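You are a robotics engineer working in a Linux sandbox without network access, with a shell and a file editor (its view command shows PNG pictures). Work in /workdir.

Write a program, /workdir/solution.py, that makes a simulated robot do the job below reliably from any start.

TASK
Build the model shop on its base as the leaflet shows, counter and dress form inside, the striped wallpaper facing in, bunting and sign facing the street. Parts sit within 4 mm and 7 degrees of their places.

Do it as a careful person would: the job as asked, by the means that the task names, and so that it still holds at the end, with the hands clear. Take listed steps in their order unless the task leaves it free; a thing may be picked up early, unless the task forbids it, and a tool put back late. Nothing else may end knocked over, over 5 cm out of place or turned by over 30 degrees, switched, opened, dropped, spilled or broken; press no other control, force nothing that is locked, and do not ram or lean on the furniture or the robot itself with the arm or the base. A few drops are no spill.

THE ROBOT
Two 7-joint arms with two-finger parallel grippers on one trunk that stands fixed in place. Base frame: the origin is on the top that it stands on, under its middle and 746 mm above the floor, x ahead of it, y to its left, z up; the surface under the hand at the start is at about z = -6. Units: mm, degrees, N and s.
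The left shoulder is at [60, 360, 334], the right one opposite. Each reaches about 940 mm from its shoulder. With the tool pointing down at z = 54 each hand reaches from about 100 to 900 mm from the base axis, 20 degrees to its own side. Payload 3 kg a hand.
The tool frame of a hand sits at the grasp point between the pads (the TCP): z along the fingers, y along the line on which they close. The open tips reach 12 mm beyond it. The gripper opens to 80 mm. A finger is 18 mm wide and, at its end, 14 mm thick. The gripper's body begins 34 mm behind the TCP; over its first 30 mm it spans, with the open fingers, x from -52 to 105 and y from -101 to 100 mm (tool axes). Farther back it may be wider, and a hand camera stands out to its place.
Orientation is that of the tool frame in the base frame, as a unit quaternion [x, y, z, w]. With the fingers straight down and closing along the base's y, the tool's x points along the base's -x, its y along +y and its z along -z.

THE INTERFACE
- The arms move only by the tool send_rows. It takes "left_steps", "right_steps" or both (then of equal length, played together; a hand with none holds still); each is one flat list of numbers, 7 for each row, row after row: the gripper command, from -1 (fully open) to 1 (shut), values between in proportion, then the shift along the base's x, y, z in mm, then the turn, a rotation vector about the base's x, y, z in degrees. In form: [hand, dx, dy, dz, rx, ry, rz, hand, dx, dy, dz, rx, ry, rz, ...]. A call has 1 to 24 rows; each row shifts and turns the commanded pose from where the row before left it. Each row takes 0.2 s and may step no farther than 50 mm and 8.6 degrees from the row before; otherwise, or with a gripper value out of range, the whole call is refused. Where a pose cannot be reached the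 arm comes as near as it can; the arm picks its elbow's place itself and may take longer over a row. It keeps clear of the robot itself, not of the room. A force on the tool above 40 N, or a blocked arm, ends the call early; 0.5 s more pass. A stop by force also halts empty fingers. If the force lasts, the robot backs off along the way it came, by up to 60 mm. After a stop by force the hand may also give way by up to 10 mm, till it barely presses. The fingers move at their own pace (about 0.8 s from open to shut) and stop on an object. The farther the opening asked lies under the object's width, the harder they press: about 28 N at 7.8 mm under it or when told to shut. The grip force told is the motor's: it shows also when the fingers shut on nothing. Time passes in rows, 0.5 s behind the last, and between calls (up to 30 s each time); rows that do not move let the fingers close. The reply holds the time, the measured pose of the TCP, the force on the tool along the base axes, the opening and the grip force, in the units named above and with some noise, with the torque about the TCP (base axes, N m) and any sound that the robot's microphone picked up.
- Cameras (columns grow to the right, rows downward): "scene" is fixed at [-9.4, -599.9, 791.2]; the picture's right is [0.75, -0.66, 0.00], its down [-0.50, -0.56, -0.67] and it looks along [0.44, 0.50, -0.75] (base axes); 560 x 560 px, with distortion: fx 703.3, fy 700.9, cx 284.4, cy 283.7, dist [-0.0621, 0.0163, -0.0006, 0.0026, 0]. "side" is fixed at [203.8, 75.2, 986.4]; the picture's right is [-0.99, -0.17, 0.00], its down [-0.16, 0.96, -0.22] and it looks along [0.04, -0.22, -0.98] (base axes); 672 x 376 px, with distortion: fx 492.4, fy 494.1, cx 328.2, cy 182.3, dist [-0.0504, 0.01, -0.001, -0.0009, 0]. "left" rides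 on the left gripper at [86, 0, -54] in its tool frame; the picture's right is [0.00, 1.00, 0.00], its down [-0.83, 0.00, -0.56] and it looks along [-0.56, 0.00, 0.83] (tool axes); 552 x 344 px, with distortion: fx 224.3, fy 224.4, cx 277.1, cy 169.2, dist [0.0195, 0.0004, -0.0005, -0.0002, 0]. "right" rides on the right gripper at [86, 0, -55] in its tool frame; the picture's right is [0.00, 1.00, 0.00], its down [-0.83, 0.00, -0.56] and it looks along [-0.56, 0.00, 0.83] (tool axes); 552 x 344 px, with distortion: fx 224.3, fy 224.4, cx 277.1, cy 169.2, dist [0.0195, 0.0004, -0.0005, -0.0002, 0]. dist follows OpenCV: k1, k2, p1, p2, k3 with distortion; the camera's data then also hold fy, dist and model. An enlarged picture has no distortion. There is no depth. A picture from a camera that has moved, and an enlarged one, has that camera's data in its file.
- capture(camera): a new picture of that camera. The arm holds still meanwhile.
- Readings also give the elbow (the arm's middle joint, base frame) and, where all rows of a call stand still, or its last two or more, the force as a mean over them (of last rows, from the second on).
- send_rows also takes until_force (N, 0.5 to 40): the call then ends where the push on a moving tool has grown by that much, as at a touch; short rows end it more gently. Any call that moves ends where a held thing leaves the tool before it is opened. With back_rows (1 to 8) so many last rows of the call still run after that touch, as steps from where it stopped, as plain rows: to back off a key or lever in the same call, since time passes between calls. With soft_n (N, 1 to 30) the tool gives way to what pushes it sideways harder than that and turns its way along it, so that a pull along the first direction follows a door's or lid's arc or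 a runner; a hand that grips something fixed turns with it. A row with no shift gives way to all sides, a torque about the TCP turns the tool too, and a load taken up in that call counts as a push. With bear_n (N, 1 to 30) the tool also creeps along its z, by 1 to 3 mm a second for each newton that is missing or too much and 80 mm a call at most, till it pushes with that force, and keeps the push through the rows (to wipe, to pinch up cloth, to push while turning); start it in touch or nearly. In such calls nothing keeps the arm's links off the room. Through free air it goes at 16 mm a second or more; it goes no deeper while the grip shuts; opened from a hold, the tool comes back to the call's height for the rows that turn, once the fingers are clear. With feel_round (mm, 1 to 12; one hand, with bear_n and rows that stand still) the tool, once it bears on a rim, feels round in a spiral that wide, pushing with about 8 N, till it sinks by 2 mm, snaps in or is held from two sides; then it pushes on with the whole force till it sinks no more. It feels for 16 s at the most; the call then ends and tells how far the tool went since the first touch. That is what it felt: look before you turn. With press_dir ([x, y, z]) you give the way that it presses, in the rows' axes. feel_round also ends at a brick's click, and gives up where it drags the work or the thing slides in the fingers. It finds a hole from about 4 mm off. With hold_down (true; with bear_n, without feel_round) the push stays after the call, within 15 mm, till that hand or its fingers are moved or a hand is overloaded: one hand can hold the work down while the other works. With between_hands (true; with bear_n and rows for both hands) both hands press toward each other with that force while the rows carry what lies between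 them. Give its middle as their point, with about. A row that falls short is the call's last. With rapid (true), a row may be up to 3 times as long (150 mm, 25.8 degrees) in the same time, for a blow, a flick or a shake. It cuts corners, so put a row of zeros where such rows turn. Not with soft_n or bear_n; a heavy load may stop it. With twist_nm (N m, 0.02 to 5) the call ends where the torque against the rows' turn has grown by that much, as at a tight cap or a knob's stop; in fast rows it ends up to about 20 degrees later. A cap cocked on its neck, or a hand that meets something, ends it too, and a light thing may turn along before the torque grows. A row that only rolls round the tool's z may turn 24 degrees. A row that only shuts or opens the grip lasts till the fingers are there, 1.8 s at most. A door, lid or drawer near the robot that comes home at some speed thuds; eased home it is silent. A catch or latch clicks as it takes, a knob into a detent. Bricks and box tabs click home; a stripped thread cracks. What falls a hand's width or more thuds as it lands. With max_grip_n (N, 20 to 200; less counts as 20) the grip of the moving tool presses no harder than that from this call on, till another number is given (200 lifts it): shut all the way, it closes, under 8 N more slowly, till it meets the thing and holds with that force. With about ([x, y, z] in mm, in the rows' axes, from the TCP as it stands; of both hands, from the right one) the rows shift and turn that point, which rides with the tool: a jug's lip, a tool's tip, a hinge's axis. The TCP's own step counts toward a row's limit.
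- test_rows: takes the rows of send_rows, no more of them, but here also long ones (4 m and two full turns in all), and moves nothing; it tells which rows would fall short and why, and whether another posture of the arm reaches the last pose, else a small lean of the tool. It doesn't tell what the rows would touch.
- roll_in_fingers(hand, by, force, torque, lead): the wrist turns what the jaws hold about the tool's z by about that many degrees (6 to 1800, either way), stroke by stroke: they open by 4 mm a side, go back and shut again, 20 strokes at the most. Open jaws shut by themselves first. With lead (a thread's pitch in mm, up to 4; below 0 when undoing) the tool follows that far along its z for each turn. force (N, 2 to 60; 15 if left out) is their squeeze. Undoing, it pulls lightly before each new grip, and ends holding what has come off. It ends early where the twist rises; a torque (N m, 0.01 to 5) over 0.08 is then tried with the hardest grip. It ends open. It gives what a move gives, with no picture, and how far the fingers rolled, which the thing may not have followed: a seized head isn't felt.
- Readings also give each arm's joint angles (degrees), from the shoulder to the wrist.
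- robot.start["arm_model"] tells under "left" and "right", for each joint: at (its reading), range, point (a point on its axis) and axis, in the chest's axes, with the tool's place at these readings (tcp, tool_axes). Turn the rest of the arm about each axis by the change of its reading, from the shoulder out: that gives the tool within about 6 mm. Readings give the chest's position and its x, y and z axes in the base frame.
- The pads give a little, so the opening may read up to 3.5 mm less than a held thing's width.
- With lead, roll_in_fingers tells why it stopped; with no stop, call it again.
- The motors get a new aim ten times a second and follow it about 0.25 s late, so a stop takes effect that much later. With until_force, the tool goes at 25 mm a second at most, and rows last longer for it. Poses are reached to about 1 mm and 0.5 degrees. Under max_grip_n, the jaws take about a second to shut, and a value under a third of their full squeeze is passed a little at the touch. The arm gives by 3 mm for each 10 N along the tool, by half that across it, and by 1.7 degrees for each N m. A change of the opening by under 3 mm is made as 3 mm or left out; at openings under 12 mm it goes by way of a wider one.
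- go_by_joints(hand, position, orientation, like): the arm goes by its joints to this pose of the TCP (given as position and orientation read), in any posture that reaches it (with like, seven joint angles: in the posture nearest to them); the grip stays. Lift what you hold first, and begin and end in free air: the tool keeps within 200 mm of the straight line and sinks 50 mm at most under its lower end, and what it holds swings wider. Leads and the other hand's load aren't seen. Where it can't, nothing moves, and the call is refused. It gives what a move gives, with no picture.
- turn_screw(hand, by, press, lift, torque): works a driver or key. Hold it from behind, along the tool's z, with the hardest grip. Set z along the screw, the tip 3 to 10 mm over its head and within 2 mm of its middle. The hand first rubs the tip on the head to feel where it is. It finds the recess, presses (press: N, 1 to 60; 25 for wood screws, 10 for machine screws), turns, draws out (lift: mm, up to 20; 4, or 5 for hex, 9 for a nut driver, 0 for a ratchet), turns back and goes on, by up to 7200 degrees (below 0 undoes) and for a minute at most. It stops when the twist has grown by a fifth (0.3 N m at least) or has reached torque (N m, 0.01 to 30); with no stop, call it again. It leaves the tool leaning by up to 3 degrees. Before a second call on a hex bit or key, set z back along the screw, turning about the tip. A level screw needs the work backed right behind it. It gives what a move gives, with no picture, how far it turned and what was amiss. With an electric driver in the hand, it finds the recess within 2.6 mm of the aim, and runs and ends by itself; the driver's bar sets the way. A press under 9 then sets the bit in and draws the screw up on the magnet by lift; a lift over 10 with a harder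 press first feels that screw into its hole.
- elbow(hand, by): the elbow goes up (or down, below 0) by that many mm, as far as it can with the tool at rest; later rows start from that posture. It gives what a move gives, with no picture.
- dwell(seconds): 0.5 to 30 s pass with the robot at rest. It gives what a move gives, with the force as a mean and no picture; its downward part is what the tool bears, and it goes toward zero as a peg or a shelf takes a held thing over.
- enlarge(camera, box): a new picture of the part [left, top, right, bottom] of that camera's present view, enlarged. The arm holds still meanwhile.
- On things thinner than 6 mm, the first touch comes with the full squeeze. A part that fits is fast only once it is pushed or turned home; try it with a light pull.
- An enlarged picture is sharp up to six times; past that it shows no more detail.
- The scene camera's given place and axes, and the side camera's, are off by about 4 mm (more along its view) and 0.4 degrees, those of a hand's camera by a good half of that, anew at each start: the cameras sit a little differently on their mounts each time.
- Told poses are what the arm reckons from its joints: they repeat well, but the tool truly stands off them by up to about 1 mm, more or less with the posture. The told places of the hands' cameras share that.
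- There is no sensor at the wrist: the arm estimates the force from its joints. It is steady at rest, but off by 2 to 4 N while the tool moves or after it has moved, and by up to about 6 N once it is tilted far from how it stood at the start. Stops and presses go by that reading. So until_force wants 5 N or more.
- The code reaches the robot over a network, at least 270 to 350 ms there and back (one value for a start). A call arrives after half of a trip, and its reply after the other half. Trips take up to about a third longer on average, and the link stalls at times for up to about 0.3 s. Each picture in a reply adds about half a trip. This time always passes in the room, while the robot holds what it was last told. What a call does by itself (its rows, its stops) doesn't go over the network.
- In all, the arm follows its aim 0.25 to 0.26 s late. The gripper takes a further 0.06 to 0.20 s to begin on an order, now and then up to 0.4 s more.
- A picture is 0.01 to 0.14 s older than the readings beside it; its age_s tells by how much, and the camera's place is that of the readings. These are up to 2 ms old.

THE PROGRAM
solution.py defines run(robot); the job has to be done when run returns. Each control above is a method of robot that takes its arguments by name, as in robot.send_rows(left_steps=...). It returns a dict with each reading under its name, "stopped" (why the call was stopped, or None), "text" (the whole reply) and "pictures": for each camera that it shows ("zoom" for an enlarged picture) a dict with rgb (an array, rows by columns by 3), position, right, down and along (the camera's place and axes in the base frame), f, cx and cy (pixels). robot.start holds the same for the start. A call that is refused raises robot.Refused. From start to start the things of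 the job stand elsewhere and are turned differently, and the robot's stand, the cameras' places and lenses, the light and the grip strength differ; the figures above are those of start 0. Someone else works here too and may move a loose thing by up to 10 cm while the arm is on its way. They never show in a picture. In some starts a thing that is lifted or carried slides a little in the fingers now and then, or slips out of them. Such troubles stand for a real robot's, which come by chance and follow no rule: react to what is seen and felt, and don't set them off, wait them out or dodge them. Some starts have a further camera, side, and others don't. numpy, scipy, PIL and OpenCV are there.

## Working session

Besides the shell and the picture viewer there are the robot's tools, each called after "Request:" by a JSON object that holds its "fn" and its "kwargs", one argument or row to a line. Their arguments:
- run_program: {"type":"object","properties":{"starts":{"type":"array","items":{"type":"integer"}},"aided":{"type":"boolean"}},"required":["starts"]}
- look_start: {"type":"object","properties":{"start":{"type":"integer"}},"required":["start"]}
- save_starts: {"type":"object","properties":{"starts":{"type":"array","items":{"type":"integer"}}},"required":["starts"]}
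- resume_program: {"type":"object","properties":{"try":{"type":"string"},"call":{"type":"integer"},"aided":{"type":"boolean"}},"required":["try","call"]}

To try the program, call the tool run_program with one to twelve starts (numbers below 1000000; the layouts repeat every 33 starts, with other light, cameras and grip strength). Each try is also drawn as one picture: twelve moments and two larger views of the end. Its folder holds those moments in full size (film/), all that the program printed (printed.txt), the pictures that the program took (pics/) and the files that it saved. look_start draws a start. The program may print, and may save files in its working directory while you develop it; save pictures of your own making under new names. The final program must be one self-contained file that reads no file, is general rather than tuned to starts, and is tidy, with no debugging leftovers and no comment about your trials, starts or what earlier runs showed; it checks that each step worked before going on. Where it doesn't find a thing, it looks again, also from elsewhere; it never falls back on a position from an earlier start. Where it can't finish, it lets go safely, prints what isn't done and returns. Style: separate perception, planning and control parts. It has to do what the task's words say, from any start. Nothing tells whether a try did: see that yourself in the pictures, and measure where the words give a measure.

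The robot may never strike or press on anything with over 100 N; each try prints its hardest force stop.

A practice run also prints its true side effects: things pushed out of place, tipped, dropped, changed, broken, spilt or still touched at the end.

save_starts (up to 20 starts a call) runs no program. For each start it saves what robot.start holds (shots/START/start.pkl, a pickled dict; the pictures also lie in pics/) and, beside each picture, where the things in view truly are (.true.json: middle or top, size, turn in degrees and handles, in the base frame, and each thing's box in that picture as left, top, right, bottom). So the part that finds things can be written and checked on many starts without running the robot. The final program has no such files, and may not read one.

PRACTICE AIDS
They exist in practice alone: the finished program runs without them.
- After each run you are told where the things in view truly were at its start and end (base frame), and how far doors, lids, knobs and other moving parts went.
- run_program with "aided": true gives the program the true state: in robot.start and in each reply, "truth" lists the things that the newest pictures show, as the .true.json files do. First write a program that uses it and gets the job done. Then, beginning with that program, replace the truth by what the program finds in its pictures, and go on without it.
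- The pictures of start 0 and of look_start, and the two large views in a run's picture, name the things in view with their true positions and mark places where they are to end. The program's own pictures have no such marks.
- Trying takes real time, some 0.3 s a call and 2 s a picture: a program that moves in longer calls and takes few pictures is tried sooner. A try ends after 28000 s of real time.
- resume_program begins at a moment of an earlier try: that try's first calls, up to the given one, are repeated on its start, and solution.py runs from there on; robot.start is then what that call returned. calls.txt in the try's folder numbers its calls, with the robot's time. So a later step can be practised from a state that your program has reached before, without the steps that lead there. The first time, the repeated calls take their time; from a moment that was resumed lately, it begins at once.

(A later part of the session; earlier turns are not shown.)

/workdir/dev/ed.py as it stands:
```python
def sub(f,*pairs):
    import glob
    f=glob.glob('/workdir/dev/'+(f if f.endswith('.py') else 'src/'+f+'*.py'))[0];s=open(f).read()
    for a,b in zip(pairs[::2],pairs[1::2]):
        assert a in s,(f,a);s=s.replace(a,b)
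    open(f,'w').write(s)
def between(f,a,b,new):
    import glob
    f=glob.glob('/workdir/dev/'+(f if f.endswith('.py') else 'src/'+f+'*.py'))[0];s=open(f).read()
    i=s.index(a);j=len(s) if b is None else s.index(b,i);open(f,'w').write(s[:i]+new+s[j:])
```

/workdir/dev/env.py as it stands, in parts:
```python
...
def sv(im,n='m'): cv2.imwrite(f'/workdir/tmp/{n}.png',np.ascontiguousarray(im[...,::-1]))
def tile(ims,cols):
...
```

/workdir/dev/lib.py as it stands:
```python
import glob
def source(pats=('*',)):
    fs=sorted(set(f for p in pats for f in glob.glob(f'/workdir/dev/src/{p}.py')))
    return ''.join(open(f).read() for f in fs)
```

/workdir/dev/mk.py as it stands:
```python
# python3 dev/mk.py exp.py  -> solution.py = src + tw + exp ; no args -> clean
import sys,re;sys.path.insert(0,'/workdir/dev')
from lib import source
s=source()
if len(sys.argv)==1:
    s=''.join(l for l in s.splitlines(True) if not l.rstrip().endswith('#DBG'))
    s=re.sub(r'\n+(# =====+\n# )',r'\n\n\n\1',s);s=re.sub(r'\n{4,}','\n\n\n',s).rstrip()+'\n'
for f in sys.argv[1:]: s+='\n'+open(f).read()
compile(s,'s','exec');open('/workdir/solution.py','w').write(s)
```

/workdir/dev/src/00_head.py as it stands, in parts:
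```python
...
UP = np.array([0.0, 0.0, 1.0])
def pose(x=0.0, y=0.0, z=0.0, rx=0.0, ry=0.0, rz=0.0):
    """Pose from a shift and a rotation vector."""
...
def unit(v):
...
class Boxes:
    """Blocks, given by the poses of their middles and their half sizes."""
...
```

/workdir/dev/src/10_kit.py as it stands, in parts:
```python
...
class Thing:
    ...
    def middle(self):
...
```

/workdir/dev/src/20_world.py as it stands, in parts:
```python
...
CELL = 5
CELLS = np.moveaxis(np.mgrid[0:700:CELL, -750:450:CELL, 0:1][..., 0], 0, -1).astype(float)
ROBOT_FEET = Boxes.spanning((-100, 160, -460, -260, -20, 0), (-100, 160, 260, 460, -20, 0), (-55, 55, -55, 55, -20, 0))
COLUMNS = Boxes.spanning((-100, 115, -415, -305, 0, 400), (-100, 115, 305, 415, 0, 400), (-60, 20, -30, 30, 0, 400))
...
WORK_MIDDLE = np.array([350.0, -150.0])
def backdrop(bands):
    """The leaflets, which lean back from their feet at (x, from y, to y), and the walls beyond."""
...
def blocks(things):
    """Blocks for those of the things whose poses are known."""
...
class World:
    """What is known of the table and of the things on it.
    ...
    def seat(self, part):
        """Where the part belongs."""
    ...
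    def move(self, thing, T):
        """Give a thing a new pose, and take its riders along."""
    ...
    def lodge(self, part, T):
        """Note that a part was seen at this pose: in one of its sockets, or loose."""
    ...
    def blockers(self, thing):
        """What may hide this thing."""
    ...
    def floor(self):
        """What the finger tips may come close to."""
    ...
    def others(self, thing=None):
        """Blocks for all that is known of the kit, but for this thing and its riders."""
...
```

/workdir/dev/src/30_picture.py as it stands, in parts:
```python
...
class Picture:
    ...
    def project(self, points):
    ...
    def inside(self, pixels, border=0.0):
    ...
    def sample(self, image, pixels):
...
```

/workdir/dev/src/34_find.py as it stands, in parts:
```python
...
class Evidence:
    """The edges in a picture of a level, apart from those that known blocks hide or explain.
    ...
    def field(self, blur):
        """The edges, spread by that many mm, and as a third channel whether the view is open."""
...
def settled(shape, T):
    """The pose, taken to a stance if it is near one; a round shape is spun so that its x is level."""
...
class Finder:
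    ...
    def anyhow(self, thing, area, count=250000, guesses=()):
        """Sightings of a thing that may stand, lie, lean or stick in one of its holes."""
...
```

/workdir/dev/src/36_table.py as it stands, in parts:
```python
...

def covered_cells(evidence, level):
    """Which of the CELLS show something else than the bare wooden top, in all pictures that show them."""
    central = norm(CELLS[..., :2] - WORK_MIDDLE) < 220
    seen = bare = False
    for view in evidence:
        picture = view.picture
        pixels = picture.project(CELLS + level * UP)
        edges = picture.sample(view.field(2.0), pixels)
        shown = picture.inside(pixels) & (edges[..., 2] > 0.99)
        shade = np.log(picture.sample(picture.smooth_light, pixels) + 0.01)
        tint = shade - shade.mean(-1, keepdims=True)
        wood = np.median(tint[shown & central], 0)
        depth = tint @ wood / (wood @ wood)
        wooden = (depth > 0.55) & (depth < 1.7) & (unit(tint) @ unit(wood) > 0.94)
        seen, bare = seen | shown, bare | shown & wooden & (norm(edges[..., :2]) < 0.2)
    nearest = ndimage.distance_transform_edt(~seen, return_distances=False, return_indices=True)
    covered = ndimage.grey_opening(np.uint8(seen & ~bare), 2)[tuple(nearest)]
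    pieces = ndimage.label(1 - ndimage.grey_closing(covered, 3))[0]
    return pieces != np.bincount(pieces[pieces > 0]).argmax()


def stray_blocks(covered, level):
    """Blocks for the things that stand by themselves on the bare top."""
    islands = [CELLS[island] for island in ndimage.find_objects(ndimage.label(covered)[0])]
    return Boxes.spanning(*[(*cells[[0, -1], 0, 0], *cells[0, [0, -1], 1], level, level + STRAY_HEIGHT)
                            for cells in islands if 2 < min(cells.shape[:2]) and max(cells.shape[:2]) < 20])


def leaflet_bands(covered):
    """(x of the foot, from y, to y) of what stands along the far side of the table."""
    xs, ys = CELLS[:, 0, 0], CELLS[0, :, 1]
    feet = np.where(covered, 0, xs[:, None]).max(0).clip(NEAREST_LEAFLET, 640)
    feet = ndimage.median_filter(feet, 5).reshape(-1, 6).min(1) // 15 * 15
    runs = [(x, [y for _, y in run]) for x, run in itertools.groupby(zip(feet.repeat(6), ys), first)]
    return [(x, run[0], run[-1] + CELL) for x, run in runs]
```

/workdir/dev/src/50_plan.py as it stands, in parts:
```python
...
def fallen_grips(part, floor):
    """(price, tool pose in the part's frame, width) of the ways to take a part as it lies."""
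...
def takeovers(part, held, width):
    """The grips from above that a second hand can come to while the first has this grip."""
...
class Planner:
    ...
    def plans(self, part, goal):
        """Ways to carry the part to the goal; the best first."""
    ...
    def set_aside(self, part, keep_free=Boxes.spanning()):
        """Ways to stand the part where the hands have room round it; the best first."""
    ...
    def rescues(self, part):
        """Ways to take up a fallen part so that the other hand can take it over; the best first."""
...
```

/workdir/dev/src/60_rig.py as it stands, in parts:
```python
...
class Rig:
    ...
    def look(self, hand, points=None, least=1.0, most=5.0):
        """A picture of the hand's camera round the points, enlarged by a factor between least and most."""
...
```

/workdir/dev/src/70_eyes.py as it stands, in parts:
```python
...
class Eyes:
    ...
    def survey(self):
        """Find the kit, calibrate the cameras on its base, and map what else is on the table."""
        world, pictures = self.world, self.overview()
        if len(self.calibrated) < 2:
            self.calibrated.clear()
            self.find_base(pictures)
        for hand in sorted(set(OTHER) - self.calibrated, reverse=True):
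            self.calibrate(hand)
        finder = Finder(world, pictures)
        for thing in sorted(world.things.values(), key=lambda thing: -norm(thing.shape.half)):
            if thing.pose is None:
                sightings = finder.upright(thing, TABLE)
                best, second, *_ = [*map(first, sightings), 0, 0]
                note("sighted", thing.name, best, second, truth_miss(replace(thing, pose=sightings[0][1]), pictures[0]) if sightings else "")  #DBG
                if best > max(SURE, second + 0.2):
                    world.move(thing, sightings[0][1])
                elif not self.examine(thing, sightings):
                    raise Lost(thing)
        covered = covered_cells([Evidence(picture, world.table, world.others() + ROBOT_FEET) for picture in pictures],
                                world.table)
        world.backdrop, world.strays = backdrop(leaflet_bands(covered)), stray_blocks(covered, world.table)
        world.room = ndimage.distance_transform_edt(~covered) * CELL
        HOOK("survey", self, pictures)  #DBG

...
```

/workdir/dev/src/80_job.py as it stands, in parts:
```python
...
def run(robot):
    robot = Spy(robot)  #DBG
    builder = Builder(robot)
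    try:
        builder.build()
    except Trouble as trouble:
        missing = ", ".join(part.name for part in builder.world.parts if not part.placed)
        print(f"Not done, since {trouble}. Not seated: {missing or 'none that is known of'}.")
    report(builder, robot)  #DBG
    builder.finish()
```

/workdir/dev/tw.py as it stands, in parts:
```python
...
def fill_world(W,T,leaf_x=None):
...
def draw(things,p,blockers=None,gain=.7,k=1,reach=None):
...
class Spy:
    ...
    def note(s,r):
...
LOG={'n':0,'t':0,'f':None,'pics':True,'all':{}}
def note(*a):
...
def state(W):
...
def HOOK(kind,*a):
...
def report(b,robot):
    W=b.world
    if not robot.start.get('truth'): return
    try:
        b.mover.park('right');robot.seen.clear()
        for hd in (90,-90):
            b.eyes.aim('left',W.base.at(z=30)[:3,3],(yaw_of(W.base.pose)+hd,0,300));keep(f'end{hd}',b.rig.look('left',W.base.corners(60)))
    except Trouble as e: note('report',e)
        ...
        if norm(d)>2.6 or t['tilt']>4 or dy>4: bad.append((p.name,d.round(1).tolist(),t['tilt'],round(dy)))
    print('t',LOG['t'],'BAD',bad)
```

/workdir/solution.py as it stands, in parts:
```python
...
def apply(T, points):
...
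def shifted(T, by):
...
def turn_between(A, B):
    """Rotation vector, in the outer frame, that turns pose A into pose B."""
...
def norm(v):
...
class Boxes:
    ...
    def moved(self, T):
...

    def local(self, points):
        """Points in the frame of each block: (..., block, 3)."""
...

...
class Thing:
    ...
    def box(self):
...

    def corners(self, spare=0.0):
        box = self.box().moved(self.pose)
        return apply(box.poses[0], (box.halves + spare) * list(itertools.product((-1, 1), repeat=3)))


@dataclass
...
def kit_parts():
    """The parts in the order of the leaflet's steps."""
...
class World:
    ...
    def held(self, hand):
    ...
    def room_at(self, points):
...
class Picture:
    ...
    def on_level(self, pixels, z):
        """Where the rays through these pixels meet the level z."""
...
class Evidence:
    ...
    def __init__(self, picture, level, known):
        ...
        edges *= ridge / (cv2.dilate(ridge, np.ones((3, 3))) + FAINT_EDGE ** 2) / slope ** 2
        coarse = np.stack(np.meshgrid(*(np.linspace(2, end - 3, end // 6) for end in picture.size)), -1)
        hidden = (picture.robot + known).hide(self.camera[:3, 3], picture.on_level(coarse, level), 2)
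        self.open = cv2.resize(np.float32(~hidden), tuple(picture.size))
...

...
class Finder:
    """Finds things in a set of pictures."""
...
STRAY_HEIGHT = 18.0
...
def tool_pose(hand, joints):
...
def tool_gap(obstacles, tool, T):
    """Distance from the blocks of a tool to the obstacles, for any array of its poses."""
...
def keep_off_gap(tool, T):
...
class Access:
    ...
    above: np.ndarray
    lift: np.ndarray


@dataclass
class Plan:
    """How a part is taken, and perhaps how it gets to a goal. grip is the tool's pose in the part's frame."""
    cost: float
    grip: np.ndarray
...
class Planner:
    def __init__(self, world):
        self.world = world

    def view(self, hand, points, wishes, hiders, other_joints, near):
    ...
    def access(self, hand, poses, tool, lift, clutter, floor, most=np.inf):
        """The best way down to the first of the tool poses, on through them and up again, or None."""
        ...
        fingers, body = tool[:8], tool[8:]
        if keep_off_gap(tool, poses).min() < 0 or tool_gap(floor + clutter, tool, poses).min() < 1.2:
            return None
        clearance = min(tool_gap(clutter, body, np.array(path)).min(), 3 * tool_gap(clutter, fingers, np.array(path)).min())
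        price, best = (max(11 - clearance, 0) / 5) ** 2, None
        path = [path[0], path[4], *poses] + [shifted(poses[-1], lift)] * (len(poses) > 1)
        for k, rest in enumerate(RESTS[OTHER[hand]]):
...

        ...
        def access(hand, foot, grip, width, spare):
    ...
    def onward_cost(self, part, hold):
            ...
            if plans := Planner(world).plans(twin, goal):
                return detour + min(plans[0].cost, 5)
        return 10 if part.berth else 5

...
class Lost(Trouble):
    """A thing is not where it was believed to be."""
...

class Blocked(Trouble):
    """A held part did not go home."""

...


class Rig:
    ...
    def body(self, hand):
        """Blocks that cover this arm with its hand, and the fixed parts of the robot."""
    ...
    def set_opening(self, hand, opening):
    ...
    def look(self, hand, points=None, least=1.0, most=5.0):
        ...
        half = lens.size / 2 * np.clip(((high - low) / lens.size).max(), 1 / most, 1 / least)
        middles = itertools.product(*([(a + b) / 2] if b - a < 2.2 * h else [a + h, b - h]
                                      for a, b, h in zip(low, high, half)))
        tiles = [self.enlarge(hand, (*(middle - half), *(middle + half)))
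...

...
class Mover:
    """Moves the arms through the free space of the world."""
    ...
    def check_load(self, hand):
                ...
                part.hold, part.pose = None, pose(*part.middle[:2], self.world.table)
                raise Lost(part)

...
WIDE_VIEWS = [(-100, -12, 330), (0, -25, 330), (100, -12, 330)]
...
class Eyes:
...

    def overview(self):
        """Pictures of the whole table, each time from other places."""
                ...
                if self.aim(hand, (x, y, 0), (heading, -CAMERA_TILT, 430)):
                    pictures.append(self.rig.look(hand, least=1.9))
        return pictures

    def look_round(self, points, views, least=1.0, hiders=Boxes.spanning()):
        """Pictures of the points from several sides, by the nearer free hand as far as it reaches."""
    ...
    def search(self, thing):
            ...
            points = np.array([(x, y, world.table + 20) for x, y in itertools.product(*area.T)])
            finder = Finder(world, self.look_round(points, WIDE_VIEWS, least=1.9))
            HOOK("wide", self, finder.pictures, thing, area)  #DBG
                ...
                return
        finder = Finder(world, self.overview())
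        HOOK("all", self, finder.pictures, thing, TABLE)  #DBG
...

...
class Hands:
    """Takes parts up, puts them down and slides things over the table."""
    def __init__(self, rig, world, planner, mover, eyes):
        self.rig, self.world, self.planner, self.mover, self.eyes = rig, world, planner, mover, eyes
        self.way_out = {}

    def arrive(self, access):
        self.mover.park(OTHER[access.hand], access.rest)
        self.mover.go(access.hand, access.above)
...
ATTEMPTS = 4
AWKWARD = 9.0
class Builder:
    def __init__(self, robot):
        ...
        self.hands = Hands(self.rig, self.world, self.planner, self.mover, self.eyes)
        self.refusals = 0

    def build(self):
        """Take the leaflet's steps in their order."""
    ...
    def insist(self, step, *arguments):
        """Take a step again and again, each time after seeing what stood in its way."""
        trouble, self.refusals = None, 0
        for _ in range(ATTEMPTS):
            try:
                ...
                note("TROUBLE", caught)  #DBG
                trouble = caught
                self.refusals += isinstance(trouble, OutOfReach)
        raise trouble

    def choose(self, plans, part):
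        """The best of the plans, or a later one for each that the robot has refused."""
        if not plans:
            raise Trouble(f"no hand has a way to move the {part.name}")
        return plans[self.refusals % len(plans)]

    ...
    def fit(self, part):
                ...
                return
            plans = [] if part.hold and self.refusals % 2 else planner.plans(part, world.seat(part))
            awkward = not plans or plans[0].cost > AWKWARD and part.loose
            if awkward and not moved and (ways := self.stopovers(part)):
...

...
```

View /workdir/tmp/m.png

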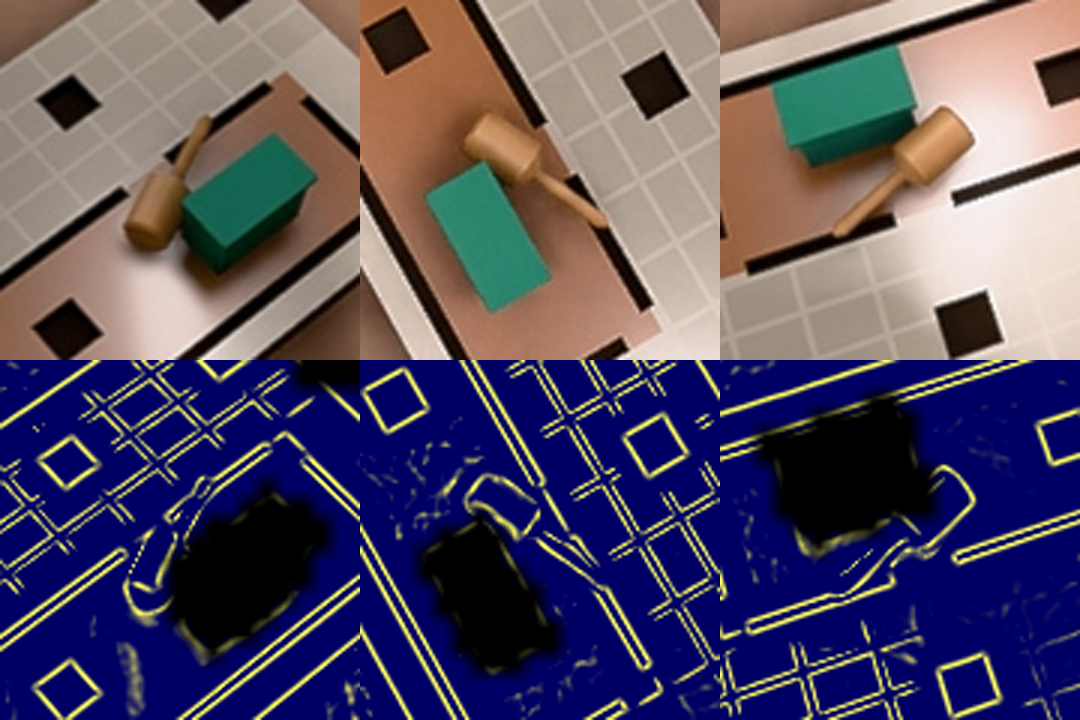

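```bash
cd /workdir && cat > tmp/e.py <<'E'
exec(open('/workdir/dev/ed.py').read())
sub('00','''    def local(self, points):''','''    def corners(self, spare=0.0):
        offsets = (self.halves[:, None] + spare) * list(itertools.product((-1, 1), repeat=3))
        return (offsets @ self.poses[:, :3, :3].swapaxes(1, 2) + self.poses[:, None, :3, 3]).reshape(-1, 3)

    def local(self, points):''')
sub('10','''        box = self.box().moved(self.pose)
        return apply(box.poses[0], (box.halves + spare) * list(itertools.product((-1, 1), repeat=3)))
''','''        return self.box().moved(self.pose).corners(spare)
''')
sub('50','''    def __init__(self, world):
        self.world = world
''','''    """mishaps lists (hand, tool pose) of the approaches that went wrong, so that others are tried."""

    def __init__(self, world):
        self.world, self.mishaps = world, []
''','''        if keep_off_gap(tool, poses).min() < 0 or tool_gap(floor + clutter, tool, poses).min() < 1.2:
            return None
''','''        corners = body.moved(poses[0]).corners()
        over_strays = (self.world.room_at(corners) < 15) & (corners[:, 2] < self.world.table + 2 * STRAY_HEIGHT)
        if over_strays.any() or keep_off_gap(tool, poses).min() < 0 or tool_gap(floor + clutter, tool, poses).min() < 1.2:
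            return None
''','''        path = [path[0], path[4], *poses]''','''        price += 3 * sum(side == hand and norm((T - poses[0])[:3, 3]) < 15 and norm(turn_between(T, poses[0])) < 35
                         for side, T in self.mishaps)
        path = [path[0], path[4], *poses]''','''    lift: np.ndarray

''','''    lift: np.ndarray

    @property
    def target(self):
        return shifted(tool_pose(self.hand, self.above), -self.lift)

''')
sub('60','''        middles = itertools.product(*([(a + b) / 2] if b - a < 2.2 * h else [a + h, b - h]
''','''        middles = itertools.product(*([(a + b) / 2] if b - a < 2.2 * h else np.linspace(a + h, b - h, int((b - a) / h / 1.92) + 1)
''')
sub('75','''        self.way_out = {}

    def arrive(self, access):
''','''        self.way_out, self.access = {}, None

    def arrive(self, access):
        self.access = access
''')
sub('80','''        self.refusals = 0

''','''
''','''        trouble, self.refusals = None, 0
''','''        trouble = None
''','''                trouble = caught
                self.refusals += isinstance(trouble, OutOfReach)
''','''                trouble, access, self.hands.access = caught, self.hands.access, None
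                if access and not isinstance(trouble, Dropped):
                    self.planner.mishaps.append((access.hand, access.target))
''','''        """The best of the plans, or a later one for each that the robot has refused."""
''','','plans[self.refusals % len(plans)]','plans[0]','[] if part.hold and self.refusals % 2 else ','','plans[0].cost > AWKWARD and part.loose','plans[0].cost > AWKWARD and not part.carrier')
sub('60','''class Blocked(''','''class Dropped(Lost):
    """A part has slipped out of the fingers."""


class Blocked(''')
sub('65','raise Lost(part)','raise Dropped(part)')
sub('70','self.look_round(points, WIDE_VIEWS, least=1.9)','self.look_round(points, WIDE_VIEWS, least=3.8)','''    def overview(self):''','''    def overview(self, zoom=1.9):''','least=1.9))','least=zoom))','Finder(world, self.overview())','Finder(world, self.overview(3.8))')
sub('34','end // 6) for end','int(end / self.density / 2.5)) for end','picture.on_level(coarse, level), 2)','picture.on_level(coarse, level), 1)')
E
python3 tmp/e.py; cat > dev/e_drop.py <<'E'
# development: let each part fall once, some seconds after it was lifted
RND=np.random.default_rng();FALL={}
_pick,_check,_insist=Hands.pick,Mover.check_load,Builder.insist
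_shut=Hands.shut
def shut(self,part,plan):
    h=_shut(self,part,plan)
    if part.name not in FALL and plan.goal and part.name in ONLY: FALL[part.name]=LOG['t']+RND.uniform(2.5,10)
    return h
def check_load(self,hand):
    part=self.world.held(hand)
    if part and LOG['t']>FALL.get(part.name,1e9):
        FALL[part.name]=1e9;note('LETGO');self.rig.set_opening(hand,part.hold.width+8);self.rig.set_opening(hand,0)
    return _check(self,hand)
def insist(self,step,*a):
    try: _insist(self,step,*a)
    except Trouble as e:
        if step!=self.fit or a[0].hold or a[0].name in('counter','roof','stand'): raise
        note('GAVEUP',a[0].name);HOOK('stuck',self.eyes,[],a[0],None);SKIP.append(a[0].name)
_fit=Builder.fit
SKIP=[]
def fit(self,part):
    if part.name not in SKIP: _fit(self,part)
Hands.shut,Mover.check_load,Builder.insist,Builder.fit=shut,check_load,insist,fit
ONLY=[p.name for p in kit_parts()]
E
sed -i "s/^    print('t',LOG\['t'\],'BAD',bad)/    print('BAD',bad[:2],len(bad))/" dev/tw.py
cat > dev/b.sh <<'E'
cd /workdir;python3 dev/mk.py dev/tw.py $* && sed -i 's/^ATTEMPTS = 10/ATTEMPTS = 5/' solution.py; python3 dev/names.py
E
bash dev/b.sh dev/e_drop.py
```

```text
(no output)
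```

Request:
{"fn": "run_program", "kwargs": {
  "starts": [5,7,8,9],
  "aided": true
}}

```text
start 5: the program ran to its end; ended at 510 s after 260 calls; force stops 0; side effects: none; picture: runs/029_start5/film.png
truly, at the start (base frame, mm): shop base middle [162.0, -187.0, 1.0], turned -33.0 degrees; shop counter middle [283.0, -472.0, 10.0], turned 9.0 degrees; dress form stand middle [365.0, -284.0, 15.0], turned 15.0 degrees; dress form middle [267.0, -363.0, 10.0], turned -152.0 degrees; long shop wall middle [323.0, 19.0, 37.0], turned -124.0 degrees; short shop wall middle [241.0, 126.0, 37.0], turned -124.0 degrees; short shop wall middle [228.0, 31.0, 37.0], turned -124.0 degrees; gate panel middle [273.0, 98.0, 37.0], turned -124.0 degrees; window panel middle [288.0, 43.0, 37.0], turned -124.0 degrees; shop roof middle [364.0, -155.0, 3.0], turned -97.0 degrees; shop sign middle [200.0, 143.0, 15.0], turned -124.0 degrees; chimney middle [311.0, -393.0, 10.0], turned -81.0 degrees; rose pot middle [451.0, -198.0, 9.0], turned 103.0 degrees; rose pot middle [430.0, -56.0, 9.0], turned 30.0 degrees; street lamp middle [157.0, 79.0, 40.0], turned -124.0 degrees; shop leaflet middle [579.0, -205.0, 123.0], turned -91.0 degrees
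truly, at the end (base frame, mm): shop base middle [210.0, -162.0, 1.0], turned 85.0 degrees; shop counter middle [183.0, -188.0, 14.0], turned -95.0 degrees; dress form stand middle [162.0, -138.0, 15.0], turned -100.0 degrees; dress form middle [267.0, -363.0, 10.0], turned -152.0 degrees; long shop wall middle [323.0, 19.0, 37.0], turned -124.0 degrees; short shop wall middle [241.0, 126.0, 37.0], turned -124.0 degrees; short shop wall middle [228.0, 31.0, 37.0], turned -124.0 degrees; gate panel middle [273.0, 98.0, 37.0], turned -124.0 degrees; window panel middle [288.0, 43.0, 37.0], turned -124.0 degrees; shop roof middle [364.0, -155.0, 3.0], turned -97.0 degrees; shop sign middle [200.0, 143.0, 15.0], turned -124.0 degrees; chimney middle [311.0, -393.0, 10.0], turned -81.0 degrees; rose pot middle [451.0, -198.0, 9.0], turned 103.0 degrees; rose pot middle [430.0, -56.0, 9.0], turned 30.0 degrees; street lamp middle [157.0, 79.0, 40.0], turned -124.0 degrees; book back board middle [294.0, -757.0, 18.0], turned -90.0 degrees
Not done, since no hand has a way to move the stand. Not seated: stand, dress form, long wall, left wall, right wall, window, gate, roof, chimney, sign, lamp, left pot, middle pot.
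BAD [('stand', [-6.9, 30.9, -4.8], 90, 0), ('dress form', [-221.9, -93.3, -33.4], 0, 0)] 13

start 7: the program ran to its end; ended at 489 s after 237 calls; force stops 0; side effects: none; picture: runs/029_start7/film.png
truly, at the start (base frame, mm): shop base middle [308.0, -145.0, -2.0], turned -16.0 degrees; shop counter middle [315.0, -405.0, 7.0], turned -170.0 degrees; dress form stand middle [518.0, -65.0, 13.0], turned 163.0 degrees; dress form middle [257.0, -398.0, 8.0], turned 53.0 degrees; long shop wall middle [413.0, 57.0, 37.0], turned -87.0 degrees; short shop wall middle [270.0, 95.0, 37.0], turned -87.0 degrees; short shop wall middle [322.0, 5.0, 37.0], turned -87.0 degrees; gate panel middle [317.0, 93.0, 37.0], turned -87.0 degrees; window panel middle [366.0, 54.0, 37.0], turned -87.0 degrees; shop roof middle [308.0, -334.0, 0.0], turned -9.0 degrees; shop sign middle [224.0, 82.0, 13.0], turned -87.0 degrees; chimney middle [133.0, -250.0, 8.0], turned 25.0 degrees; rose pot middle [433.0, -267.0, 6.0], turned 169.0 degrees; rose pot middle [92.0, -247.0, 6.0], turned 66.0 degrees; street lamp middle [229.0, -1.0, 40.0], turned -87.0 degrees; book page middle [337.0, -539.0, 4.0], turned -94.0 degrees
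truly, at the end (base frame, mm): shop base middle [386.0, -144.0, -2.0], turned 25.0 degrees; shop counter middle [346.0, -133.0, 12.0], turned 25.0 degrees; dress form stand middle [518.0, -65.0, 13.0], turned 163.0 degrees; dress form middle [257.0, -398.0, 8.0], turned 53.0 degrees; long shop wall middle [413.0, 57.0, 37.0], turned -87.0 degrees; short shop wall middle [270.0, 95.0, 37.0], turned -87.0 degrees; short shop wall middle [322.0, 5.0, 37.0], turned -87.0 degrees; gate panel middle [317.0, 93.0, 37.0], turned -87.0 degrees; window panel middle [366.0, 54.0, 37.0], turned -87.0 degrees; shop roof middle [308.0, -334.0, 0.0], turned -9.0 degrees; shop sign middle [224.0, 82.0, 13.0], turned -87.0 degrees; chimney middle [133.0, -250.0, 8.0], turned 25.0 degrees; rose pot middle [433.0, -267.0, 6.0], turned 169.0 degrees; rose pot middle [92.0, -247.0, 6.0], turned 66.0 degrees; street lamp middle [229.0, -1.0, 40.0], turned -87.0 degrees; book back board middle [281.0, -726.0, 13.0], turned -94.0 degrees
Not done, since no hand has a way to move the stand. Not seated: stand, dress form, long wall, left wall, right wall, window, gate, roof, chimney, sign, lamp, left pot, middle pot.
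BAD [('stand', [123.9, -5.0, -5.5], 0, 0), ('dress form', [-253.3, -196.5, -36.2], 0, 0)] 13

start 8: the program ran to its end; ended at 875 s after 477 calls; force stops 0; side effects: none; picture: runs/029_start8/film.png
truly, at the start (base frame, mm): shop base middle [274.0, -200.0, 2.0], turned -74.0 degrees; shop counter middle [435.0, -382.0, 11.0], turned 21.0 degrees; dress form stand middle [441.0, -43.0, 17.0], turned -64.0 degrees; dress form middle [295.0, -361.0, 12.0], turned -70.0 degrees; long shop wall middle [317.0, 29.0, 39.0], turned -88.0 degrees; short shop wall middle [185.0, 69.0, 39.0], turned -88.0 degrees; short shop wall middle [232.0, -17.0, 39.0], turned -88.0 degrees; gate panel middle [229.0, 65.0, 39.0], turned -88.0 degrees; window panel middle [274.0, 28.0, 39.0], turned -88.0 degrees; shop roof middle [438.0, -240.0, 4.0], turned 100.0 degrees; shop sign middle [142.0, 58.0, 17.0], turned -88.0 degrees; chimney middle [377.0, -424.0, 11.0], turned -8.0 degrees; rose pot middle [374.0, -365.0, 10.0], turned 141.0 degrees; rose pot middle [125.0, -184.0, 10.0], turned 109.0 degrees; street lamp middle [145.0, -20.0, 42.0], turned -88.0 degrees; shop leaflet middle [584.0, -224.0, 118.0], turned -89.0 degrees
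truly, at the end (base frame, mm): shop base middle [257.0, -153.0, 2.0], turned 169.0 degrees; shop counter middle [281.0, -184.0, 16.0], turned 168.0 degrees; dress form stand middle [226.0, -66.0, 2.0], turned -104.0 degrees; dress form middle [295.0, -361.0, 12.0], turned -70.0 degrees; long shop wall middle [317.0, 29.0, 39.0], turned -88.0 degrees; short shop wall middle [185.0, 69.0, 39.0], turned -88.0 degrees; short shop wall middle [232.0, -17.0, 39.0], turned -88.0 degrees; gate panel middle [229.0, 65.0, 39.0], turned -88.0 degrees; window panel middle [274.0, 28.0, 39.0], turned -88.0 degrees; shop roof middle [438.0, -240.0, 4.0], turned 100.0 degrees; shop sign middle [142.0, 58.0, 17.0], turned -88.0 degrees; chimney middle [377.0, -424.0, 11.0], turned -8.0 degrees; rose pot middle [374.0, -365.0, 10.0], turned 141.0 degrees; rose pot middle [230.0, -306.0, 4.0], turned 162.0 degrees; street lamp middle [145.0, -20.0, 42.0], turned -88.0 degrees; spacer strip middle [177.0, -738.0, 7.0], turned 0.0 degrees
Not done, since no hand has a way to move the stand. Not seated: stand, dress form, long wall, left wall, right wall, window, gate, roof, chimney, sign, lamp, left pot, middle pot.
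BAD [('stand', [19.9, -98.8, -19.1], 90, 0), ('dress form', [-104.1, 177.6, -33.1], 0, 0)] 13

start 9: the program ran to its end; ended at 202 s after 74 calls; force stops 0; side effects: none; picture: runs/029_start9/film.png
truly, at the start (base frame, mm): shop base middle [363.0, -320.0, -2.0], turned -86.0 degrees; shop counter middle [102.0, -485.0, 7.0], turned 139.0 degrees; dress form stand middle [500.0, -157.0, 14.0], turned -52.0 degrees; dress form middle [265.0, -393.0, 8.0], turned 17.0 degrees; long shop wall middle [515.0, -30.0, 38.0], turned -89.0 degrees; short shop wall middle [371.0, 14.0, 38.0], turned -89.0 degrees; short shop wall middle [421.0, -80.0, 38.0], turned -89.0 degrees; gate panel middle [419.0, 10.0, 38.0], turned -89.0 degrees; window panel middle [467.0, -31.0, 38.0], turned -89.0 degrees; shop roof middle [532.0, -419.0, 0.0], turned 63.0 degrees; shop sign middle [324.0, 3.0, 14.0], turned -89.0 degrees; chimney middle [403.0, -538.0, 8.0], turned 107.0 degrees; rose pot middle [334.0, -461.0, 7.0], turned -175.0 degrees; rose pot middle [182.0, -230.0, 7.0], turned -116.0 degrees; street lamp middle [326.0, -82.0, 41.0], turned -89.0 degrees; shop leaflet middle [711.0, -301.0, 115.0], turned -86.0 degrees
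truly, at the end (base frame, mm): shop base middle [363.0, -320.0, -2.0], turned -86.0 degrees; shop counter middle [102.0, -485.0, 7.0], turned 139.0 degrees; dress form stand middle [500.0, -157.0, 14.0], turned -52.0 degrees; dress form middle [265.0, -393.0, 8.0], turned 17.0 degrees; long shop wall middle [515.0, -30.0, 38.0], turned -89.0 degrees; short shop wall middle [371.0, 14.0, 38.0], turned -89.0 degrees; short shop wall middle [421.0, -80.0, 38.0], turned -89.0 degrees; gate panel middle [419.0, 10.0, 38.0], turned -89.0 degrees; window panel middle [467.0, -31.0, 38.0], turned -89.0 degrees; shop roof middle [532.0, -419.0, 0.0], turned 63.0 degrees; shop sign middle [324.0, 3.0, 14.0], turned -89.0 degrees; chimney middle [403.0, -538.0, 8.0], turned 107.0 degrees; rose pot middle [334.0, -461.0, 7.0], turned -175.0 degrees; rose pot middle [182.0, -230.0, 7.0], turned -116.0 degrees; street lamp middle [326.0, -82.0, 41.0], turned -89.0 degrees; book page middle [297.0, -679.0, 4.0], turned -85.0 degrees
Not done, since no hand has a way to move the counter. Not seated: counter, stand, dress form, long wall, left wall, right wall, window, gate, roof, chimney, sign, lamp, left pot, middle pot.
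BAD [('counter', [178.1, -299.3, -5.5], 0, 45), ('stand', [-182.6, 126.9, -4.8], 0, 0)] 14
```

```bash
cd /workdir && python3 dev/lg.py '029*' | cut -c1-330; cat >> dev/env.py <<'E'
def plan_view(W,extra=(),k=.75):
    im=np.full((int(1200*k),int(750*k),3),255,np.uint8);uv=lambda P:np.int32(np.c_[P[:,0],450-P[:,1]]*k)
    m=cv2.resize(np.uint8(W.room.T[::-1]<=0),(int(700*k),int(1200*k)),interpolation=0)>0;im[:,:m.shape[1]][m]=(225,225,225)
    def bx(B,c,t=1):
        for i in range(len(B.poses)): cv2.polylines(im,[cv2.convexHull(uv(B[i:i+1].corners()))],True,c,t)
    bx(W.backdrop,(200,120,0));bx(W.strays,(255,0,0));bx(COLUMNS,(0,0,0));bx(blocks(W.things.values()),(0,0,255))
    for e in extra: bx(e,(0,160,0))
    for t in W.parts:
        if t.loose: cv2.putText(im,t.name[:5],tuple(map(int,uv(t.middle[None])[0]+(8,0))),0,.35,(160,0,160))
    return im[int(130*k):int(1120*k)]
def last(run,kind=None):
    for f in sorted(glob.glob(f'/workdir/runs/{run}/look*.pkl'),key=lambda f:-int(f.split('look')[1][:-4])):
        r=look(f)
        if kind in(None,r[3]['kind']): LOG['truth']=r[3]['truth'];return r
E
cat > tmp/a.py <<'E'
exec(open('/workdir/dev/env.py').read())
sv(tile([plan_view(last(f'029_start{n}')[0],k=.6) for n in (5,7,8,9)],4))
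E
python3 tmp/a.py
```

```text
# 029_start5
140 counter right 6.9 L-22.0: ^186 <LETGO> <counter LOST> w5 c6 E:coun 1.09 t0
393 stand left 1.3 L0.0: ^417 <LETGO> <stand LOST> w9 c10 E:stan 1.02 t90 <no hand has a way to move stand> <no hand has a way to move stand> <no hand has a way to move stand> <no hand has a way to move stand>
# 029_start7
155 counter right 5 L30.0: ^195 <LETGO> <counter LOST> w5 c6 E:coun 1.06 t88
266 rescue counter left 3.9 30.9 [ 0. -7.3 -3.7]: ^284
288 handover counter right 5.1:
360 slide base [79 2.7] 45.0: w7 c8 E:base 1.19 t0 <no hand has a way to move stand> <no hand has a way to move stand> <no hand has a way to move stand> <no hand has a way to move stand> <no hand has a way to move stand>
# 029_start8
 S:rack 0.71/0.41 c3 E:rack 0.93 t0 c4 E:left 1.03 t0 S:stan 0.59/0.57 (164,-30,-14 t0) c5 E:stan 0.24 t101 (169,-30,2 t0) c6 E:stan 0.32 t135 (165,-69,-12 t0) c7 E:stan 0.29 t127 (119,-26,-7 t0) c8 E:stan 0.36 t163 (122,-70,-12 t0) <stand LOST> a9 c10 E:stan 0.88 t0
403 counter right 3 L-22.0: ^422 <LETGO> <counter LOST> w12 c13 E:coun 1.11 t180
472 rescue counter left 1.5 28.8 [ 0. 0. 11.2]: ^496
499 handover counter right 7.0:
675 middle pot left 1.4 L12 to None: ^699 <LETGO> <middle pot LOST> w16 c17 E:midd 1.00 t83
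769 stand left 1 L0.0: ^793 <LETGO> <stand LOST> w18 c19 E:stan 0.73 t90 <no hand has a way to move stand> <no hand has a way to move stand> <no hand has a way to move stand> <no hand has a way to move stand>
# 029_start9
 c3 E:left 0.99 t0 <no hand has a way to move counter> <no hand has a way to move counter> <no hand has a way to move counter> <no hand has a way to move counter> <no hand has a way to move counter>
```

View /workdir/tmp/m.png

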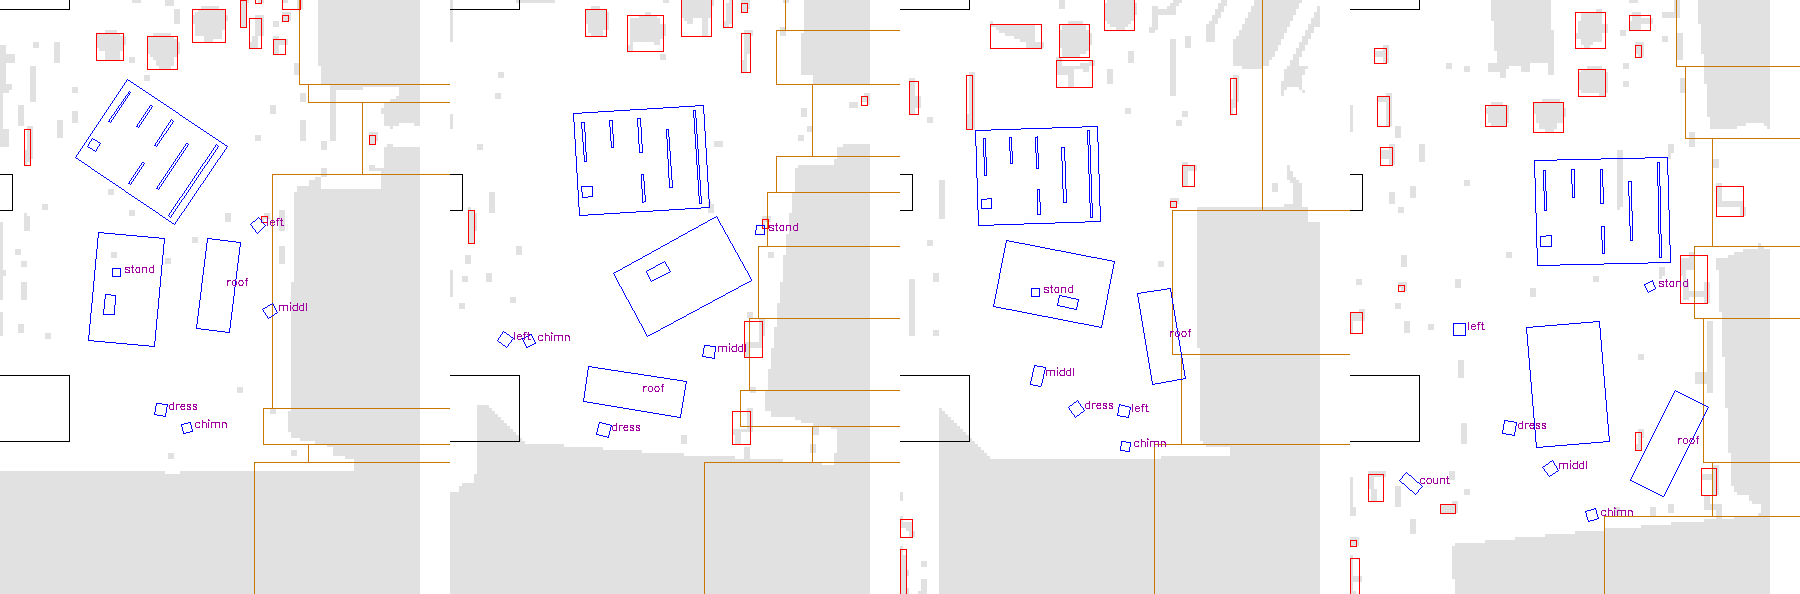

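```bash
cd /workdir && cat > tmp/e.py <<'E'
exec(open('/workdir/dev/ed.py').read())
between('36','def covered_cells','def stray_blocks','''def covered_cells(evidence, level):
    """Which of the CELLS show something else than the bare wooden top, in all pictures that show them.

    Edges alone may be the wood's grain, and count only where they join a patch of another colour.
    """
    central = norm(CELLS[..., :2] - WORK_MIDDLE) < 220
    seen = wooden = bare = False
    for view in evidence:
        picture = view.picture
        pixels = picture.project(CELLS + level * UP)
        edges = picture.sample(view.field(2.0), pixels)
        shown = picture.inside(pixels) & (edges[..., 2] > 0.99)
        shade = np.log(picture.sample(picture.smooth_light, pixels) + 0.01)
        tint = shade - shade.mean(-1, keepdims=True)
        wood = np.median(tint[shown & central], 0)
        depth = tint @ wood / (wood @ wood)
        alike = shown & (depth > 0.55) & (depth < 1.7) & (unit(tint) @ unit(wood) > 0.94)
        seen, wooden, bare = seen | shown, wooden | alike, bare | alike & (norm(edges[..., :2]) < 0.2)
    covered = ndimage.grey_closing(ndimage.grey_opening(np.uint8(seen & ~bare), 2), 3)
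    covered = ndimage.binary_propagation(ndimage.grey_opening(np.uint8(seen & ~wooden), 2), mask=covered)
    covered = covered[tuple(ndimage.distance_transform_edt(~seen, return_distances=False, return_indices=True))]
    pieces = ndimage.label(1 - ndimage.grey_closing(np.uint8(covered), 3))[0]
    return pieces != np.bincount(pieces[pieces > 0]).argmax()


''')
sub('70','''        covered = covered_cells([Evidence(picture, world.table, world.others() + ROBOT_FEET) for picture in pictures],
                                world.table)
        world.backdrop, world.strays = backdrop(leaflet_bands(covered)), stray_blocks(covered, world.table)
        world.room = ndimage.distance_transform_edt(~covered) * CELL
''','''        map_table(world, pictures)
''')
open('/workdir/dev/src/36_table.py','a').write('''

def map_table(world, pictures):
    """Note what stands on the table beside the kit."""
    known = world.others() + ROBOT_FEET
    known = Boxes(known.poses, known.halves + 3)
    covered = covered_cells([Evidence(picture, world.table, known) for picture in pictures], world.table)
    world.backdrop, world.strays = backdrop(leaflet_bands(covered)), stray_blocks(covered, world.table)
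    world.room = ndimage.distance_transform_edt(~covered) * CELL

''')
E
python3 tmp/e.py; sed -i 's/bx(W.backdrop,(200,120,0))/bx(W.backdrop.moved(pose(26)),(200,120,0))/' dev/env.py; cat > tmp/a.py <<'E'
exec(open('/workdir/dev/env.py').read())
ims=[]
for r in ['027_start0']+[f'028_start{n}' for n in (1,2,3,4,6)]+[f'029_start{n}' for n in (5,7,8,9)]:
    W,P,_,d=last(r,'survey');map_table(W,P);V=World();fill_world(V,d['truth'],700);ims.append(plan_view(W,[V.backdrop[:1].moved(pose(26))],k=.45))
sv(tile(ims,5))
E
python3 tmp/a.py
```

```text
(no output)
```

View /workdir/tmp/m.png

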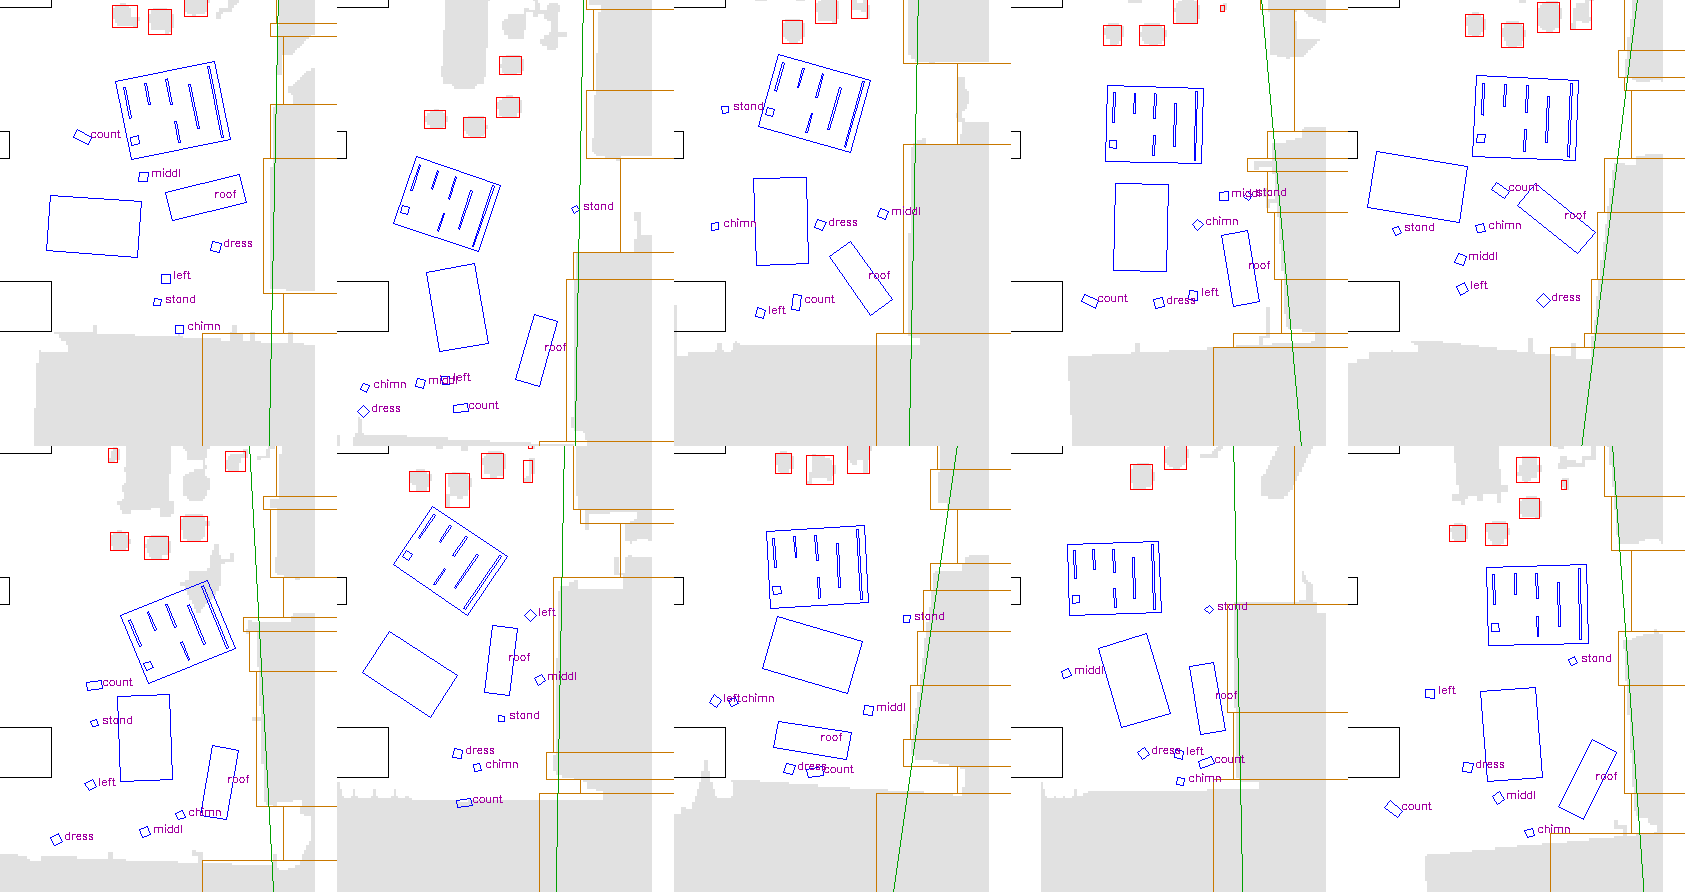

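```bash
cd /workdir && cat > tmp/e.py <<'E'
exec(open('/workdir/dev/ed.py').read())
sub('36','ndimage.median_filter(feet, 5).reshape(-1, 6).min(1) // 15 * 15','(ndimage.median_filter(feet, 11).reshape(-1, 6).min(1) + 10) // 10 * 10')
sub('70','zoom=1.9','zoom=2.85')
sub('80','''        missing =''','''        HOOK("stuck", builder.eyes, [])  #DBG
        missing =''')
E
python3 tmp/e.py; cat > tmp/a.py <<'E'
exec(open('/workdir/dev/env.py').read())
ims=[]
for n in (5,7,8,9):
    r=f'029_start{n}';V,P,_,d=last(r,'survey');map_table(V,P)
    W,P,th,d=last(r);W.room,W.strays,W.backdrop=V.room,V.strays,V.backdrop
    if th:
        m,T=Finder(W,P).anyhow(th,d['area'],60000)[0]
        W.lodge(th,settled(th.shape,T)) if isinstance(th,Part) else W.move(th,T)
    p=W.things['stand' if n!=9 else 'counter'];Pl=Planner(W)
    print(n,p.tilt,len(Pl.plans(p,W.seat(p))),len(Pl.set_aside(p)),len(Pl.rescues(p)))
    if n in(5,8):
        ims+=[draw([p],q,W.blockers(p)) for q in P]
        for pr,g,w in fallen_grips(p,W.floor())[::4]: print('   ',round(pr,1),round(w),g[:3,3],g[:3,2],len(list(takeovers(p,g,w))))
        pickle.dump(state(W),open(f'tmp/stuck{n}.pkl','wb'))
sv(tile(ims,3))
E
python3 tmp/a.py
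```

```text
5 89.51694514415296 0 0 0
    0.5 13 [ 0.    7.5  20.78] [ 0.   -1.   -0.01] 0
    1.2 13 [ 0.    9.68 18.21] [ 0.   -0.97  0.25] 0
    1.4 13 [ 0.    7.5  -1.84] [ 0.   -1.   -0.01] 28
    2.0 13 [0.   9.64 5.53] [ 0.   -0.96 -0.27] 0
    2.2 13 [0.   9.64 0.76] [ 0.   -0.96 -0.27] 1
    2.5 13 [ 0.   10.17 26.7 ] [ 0.   -0.86 -0.51] 0
    3.2 13 [ 0.   10.17  8.84] [ 0.   -0.86 -0.51] 0
    3.4 13 [ 0.   10.17  4.08] [ 0.   -0.86 -0.51] 0
7 0.0 3 6 0
8 100.0285341901202 0 0 0
9 0.0 3 6 0
```

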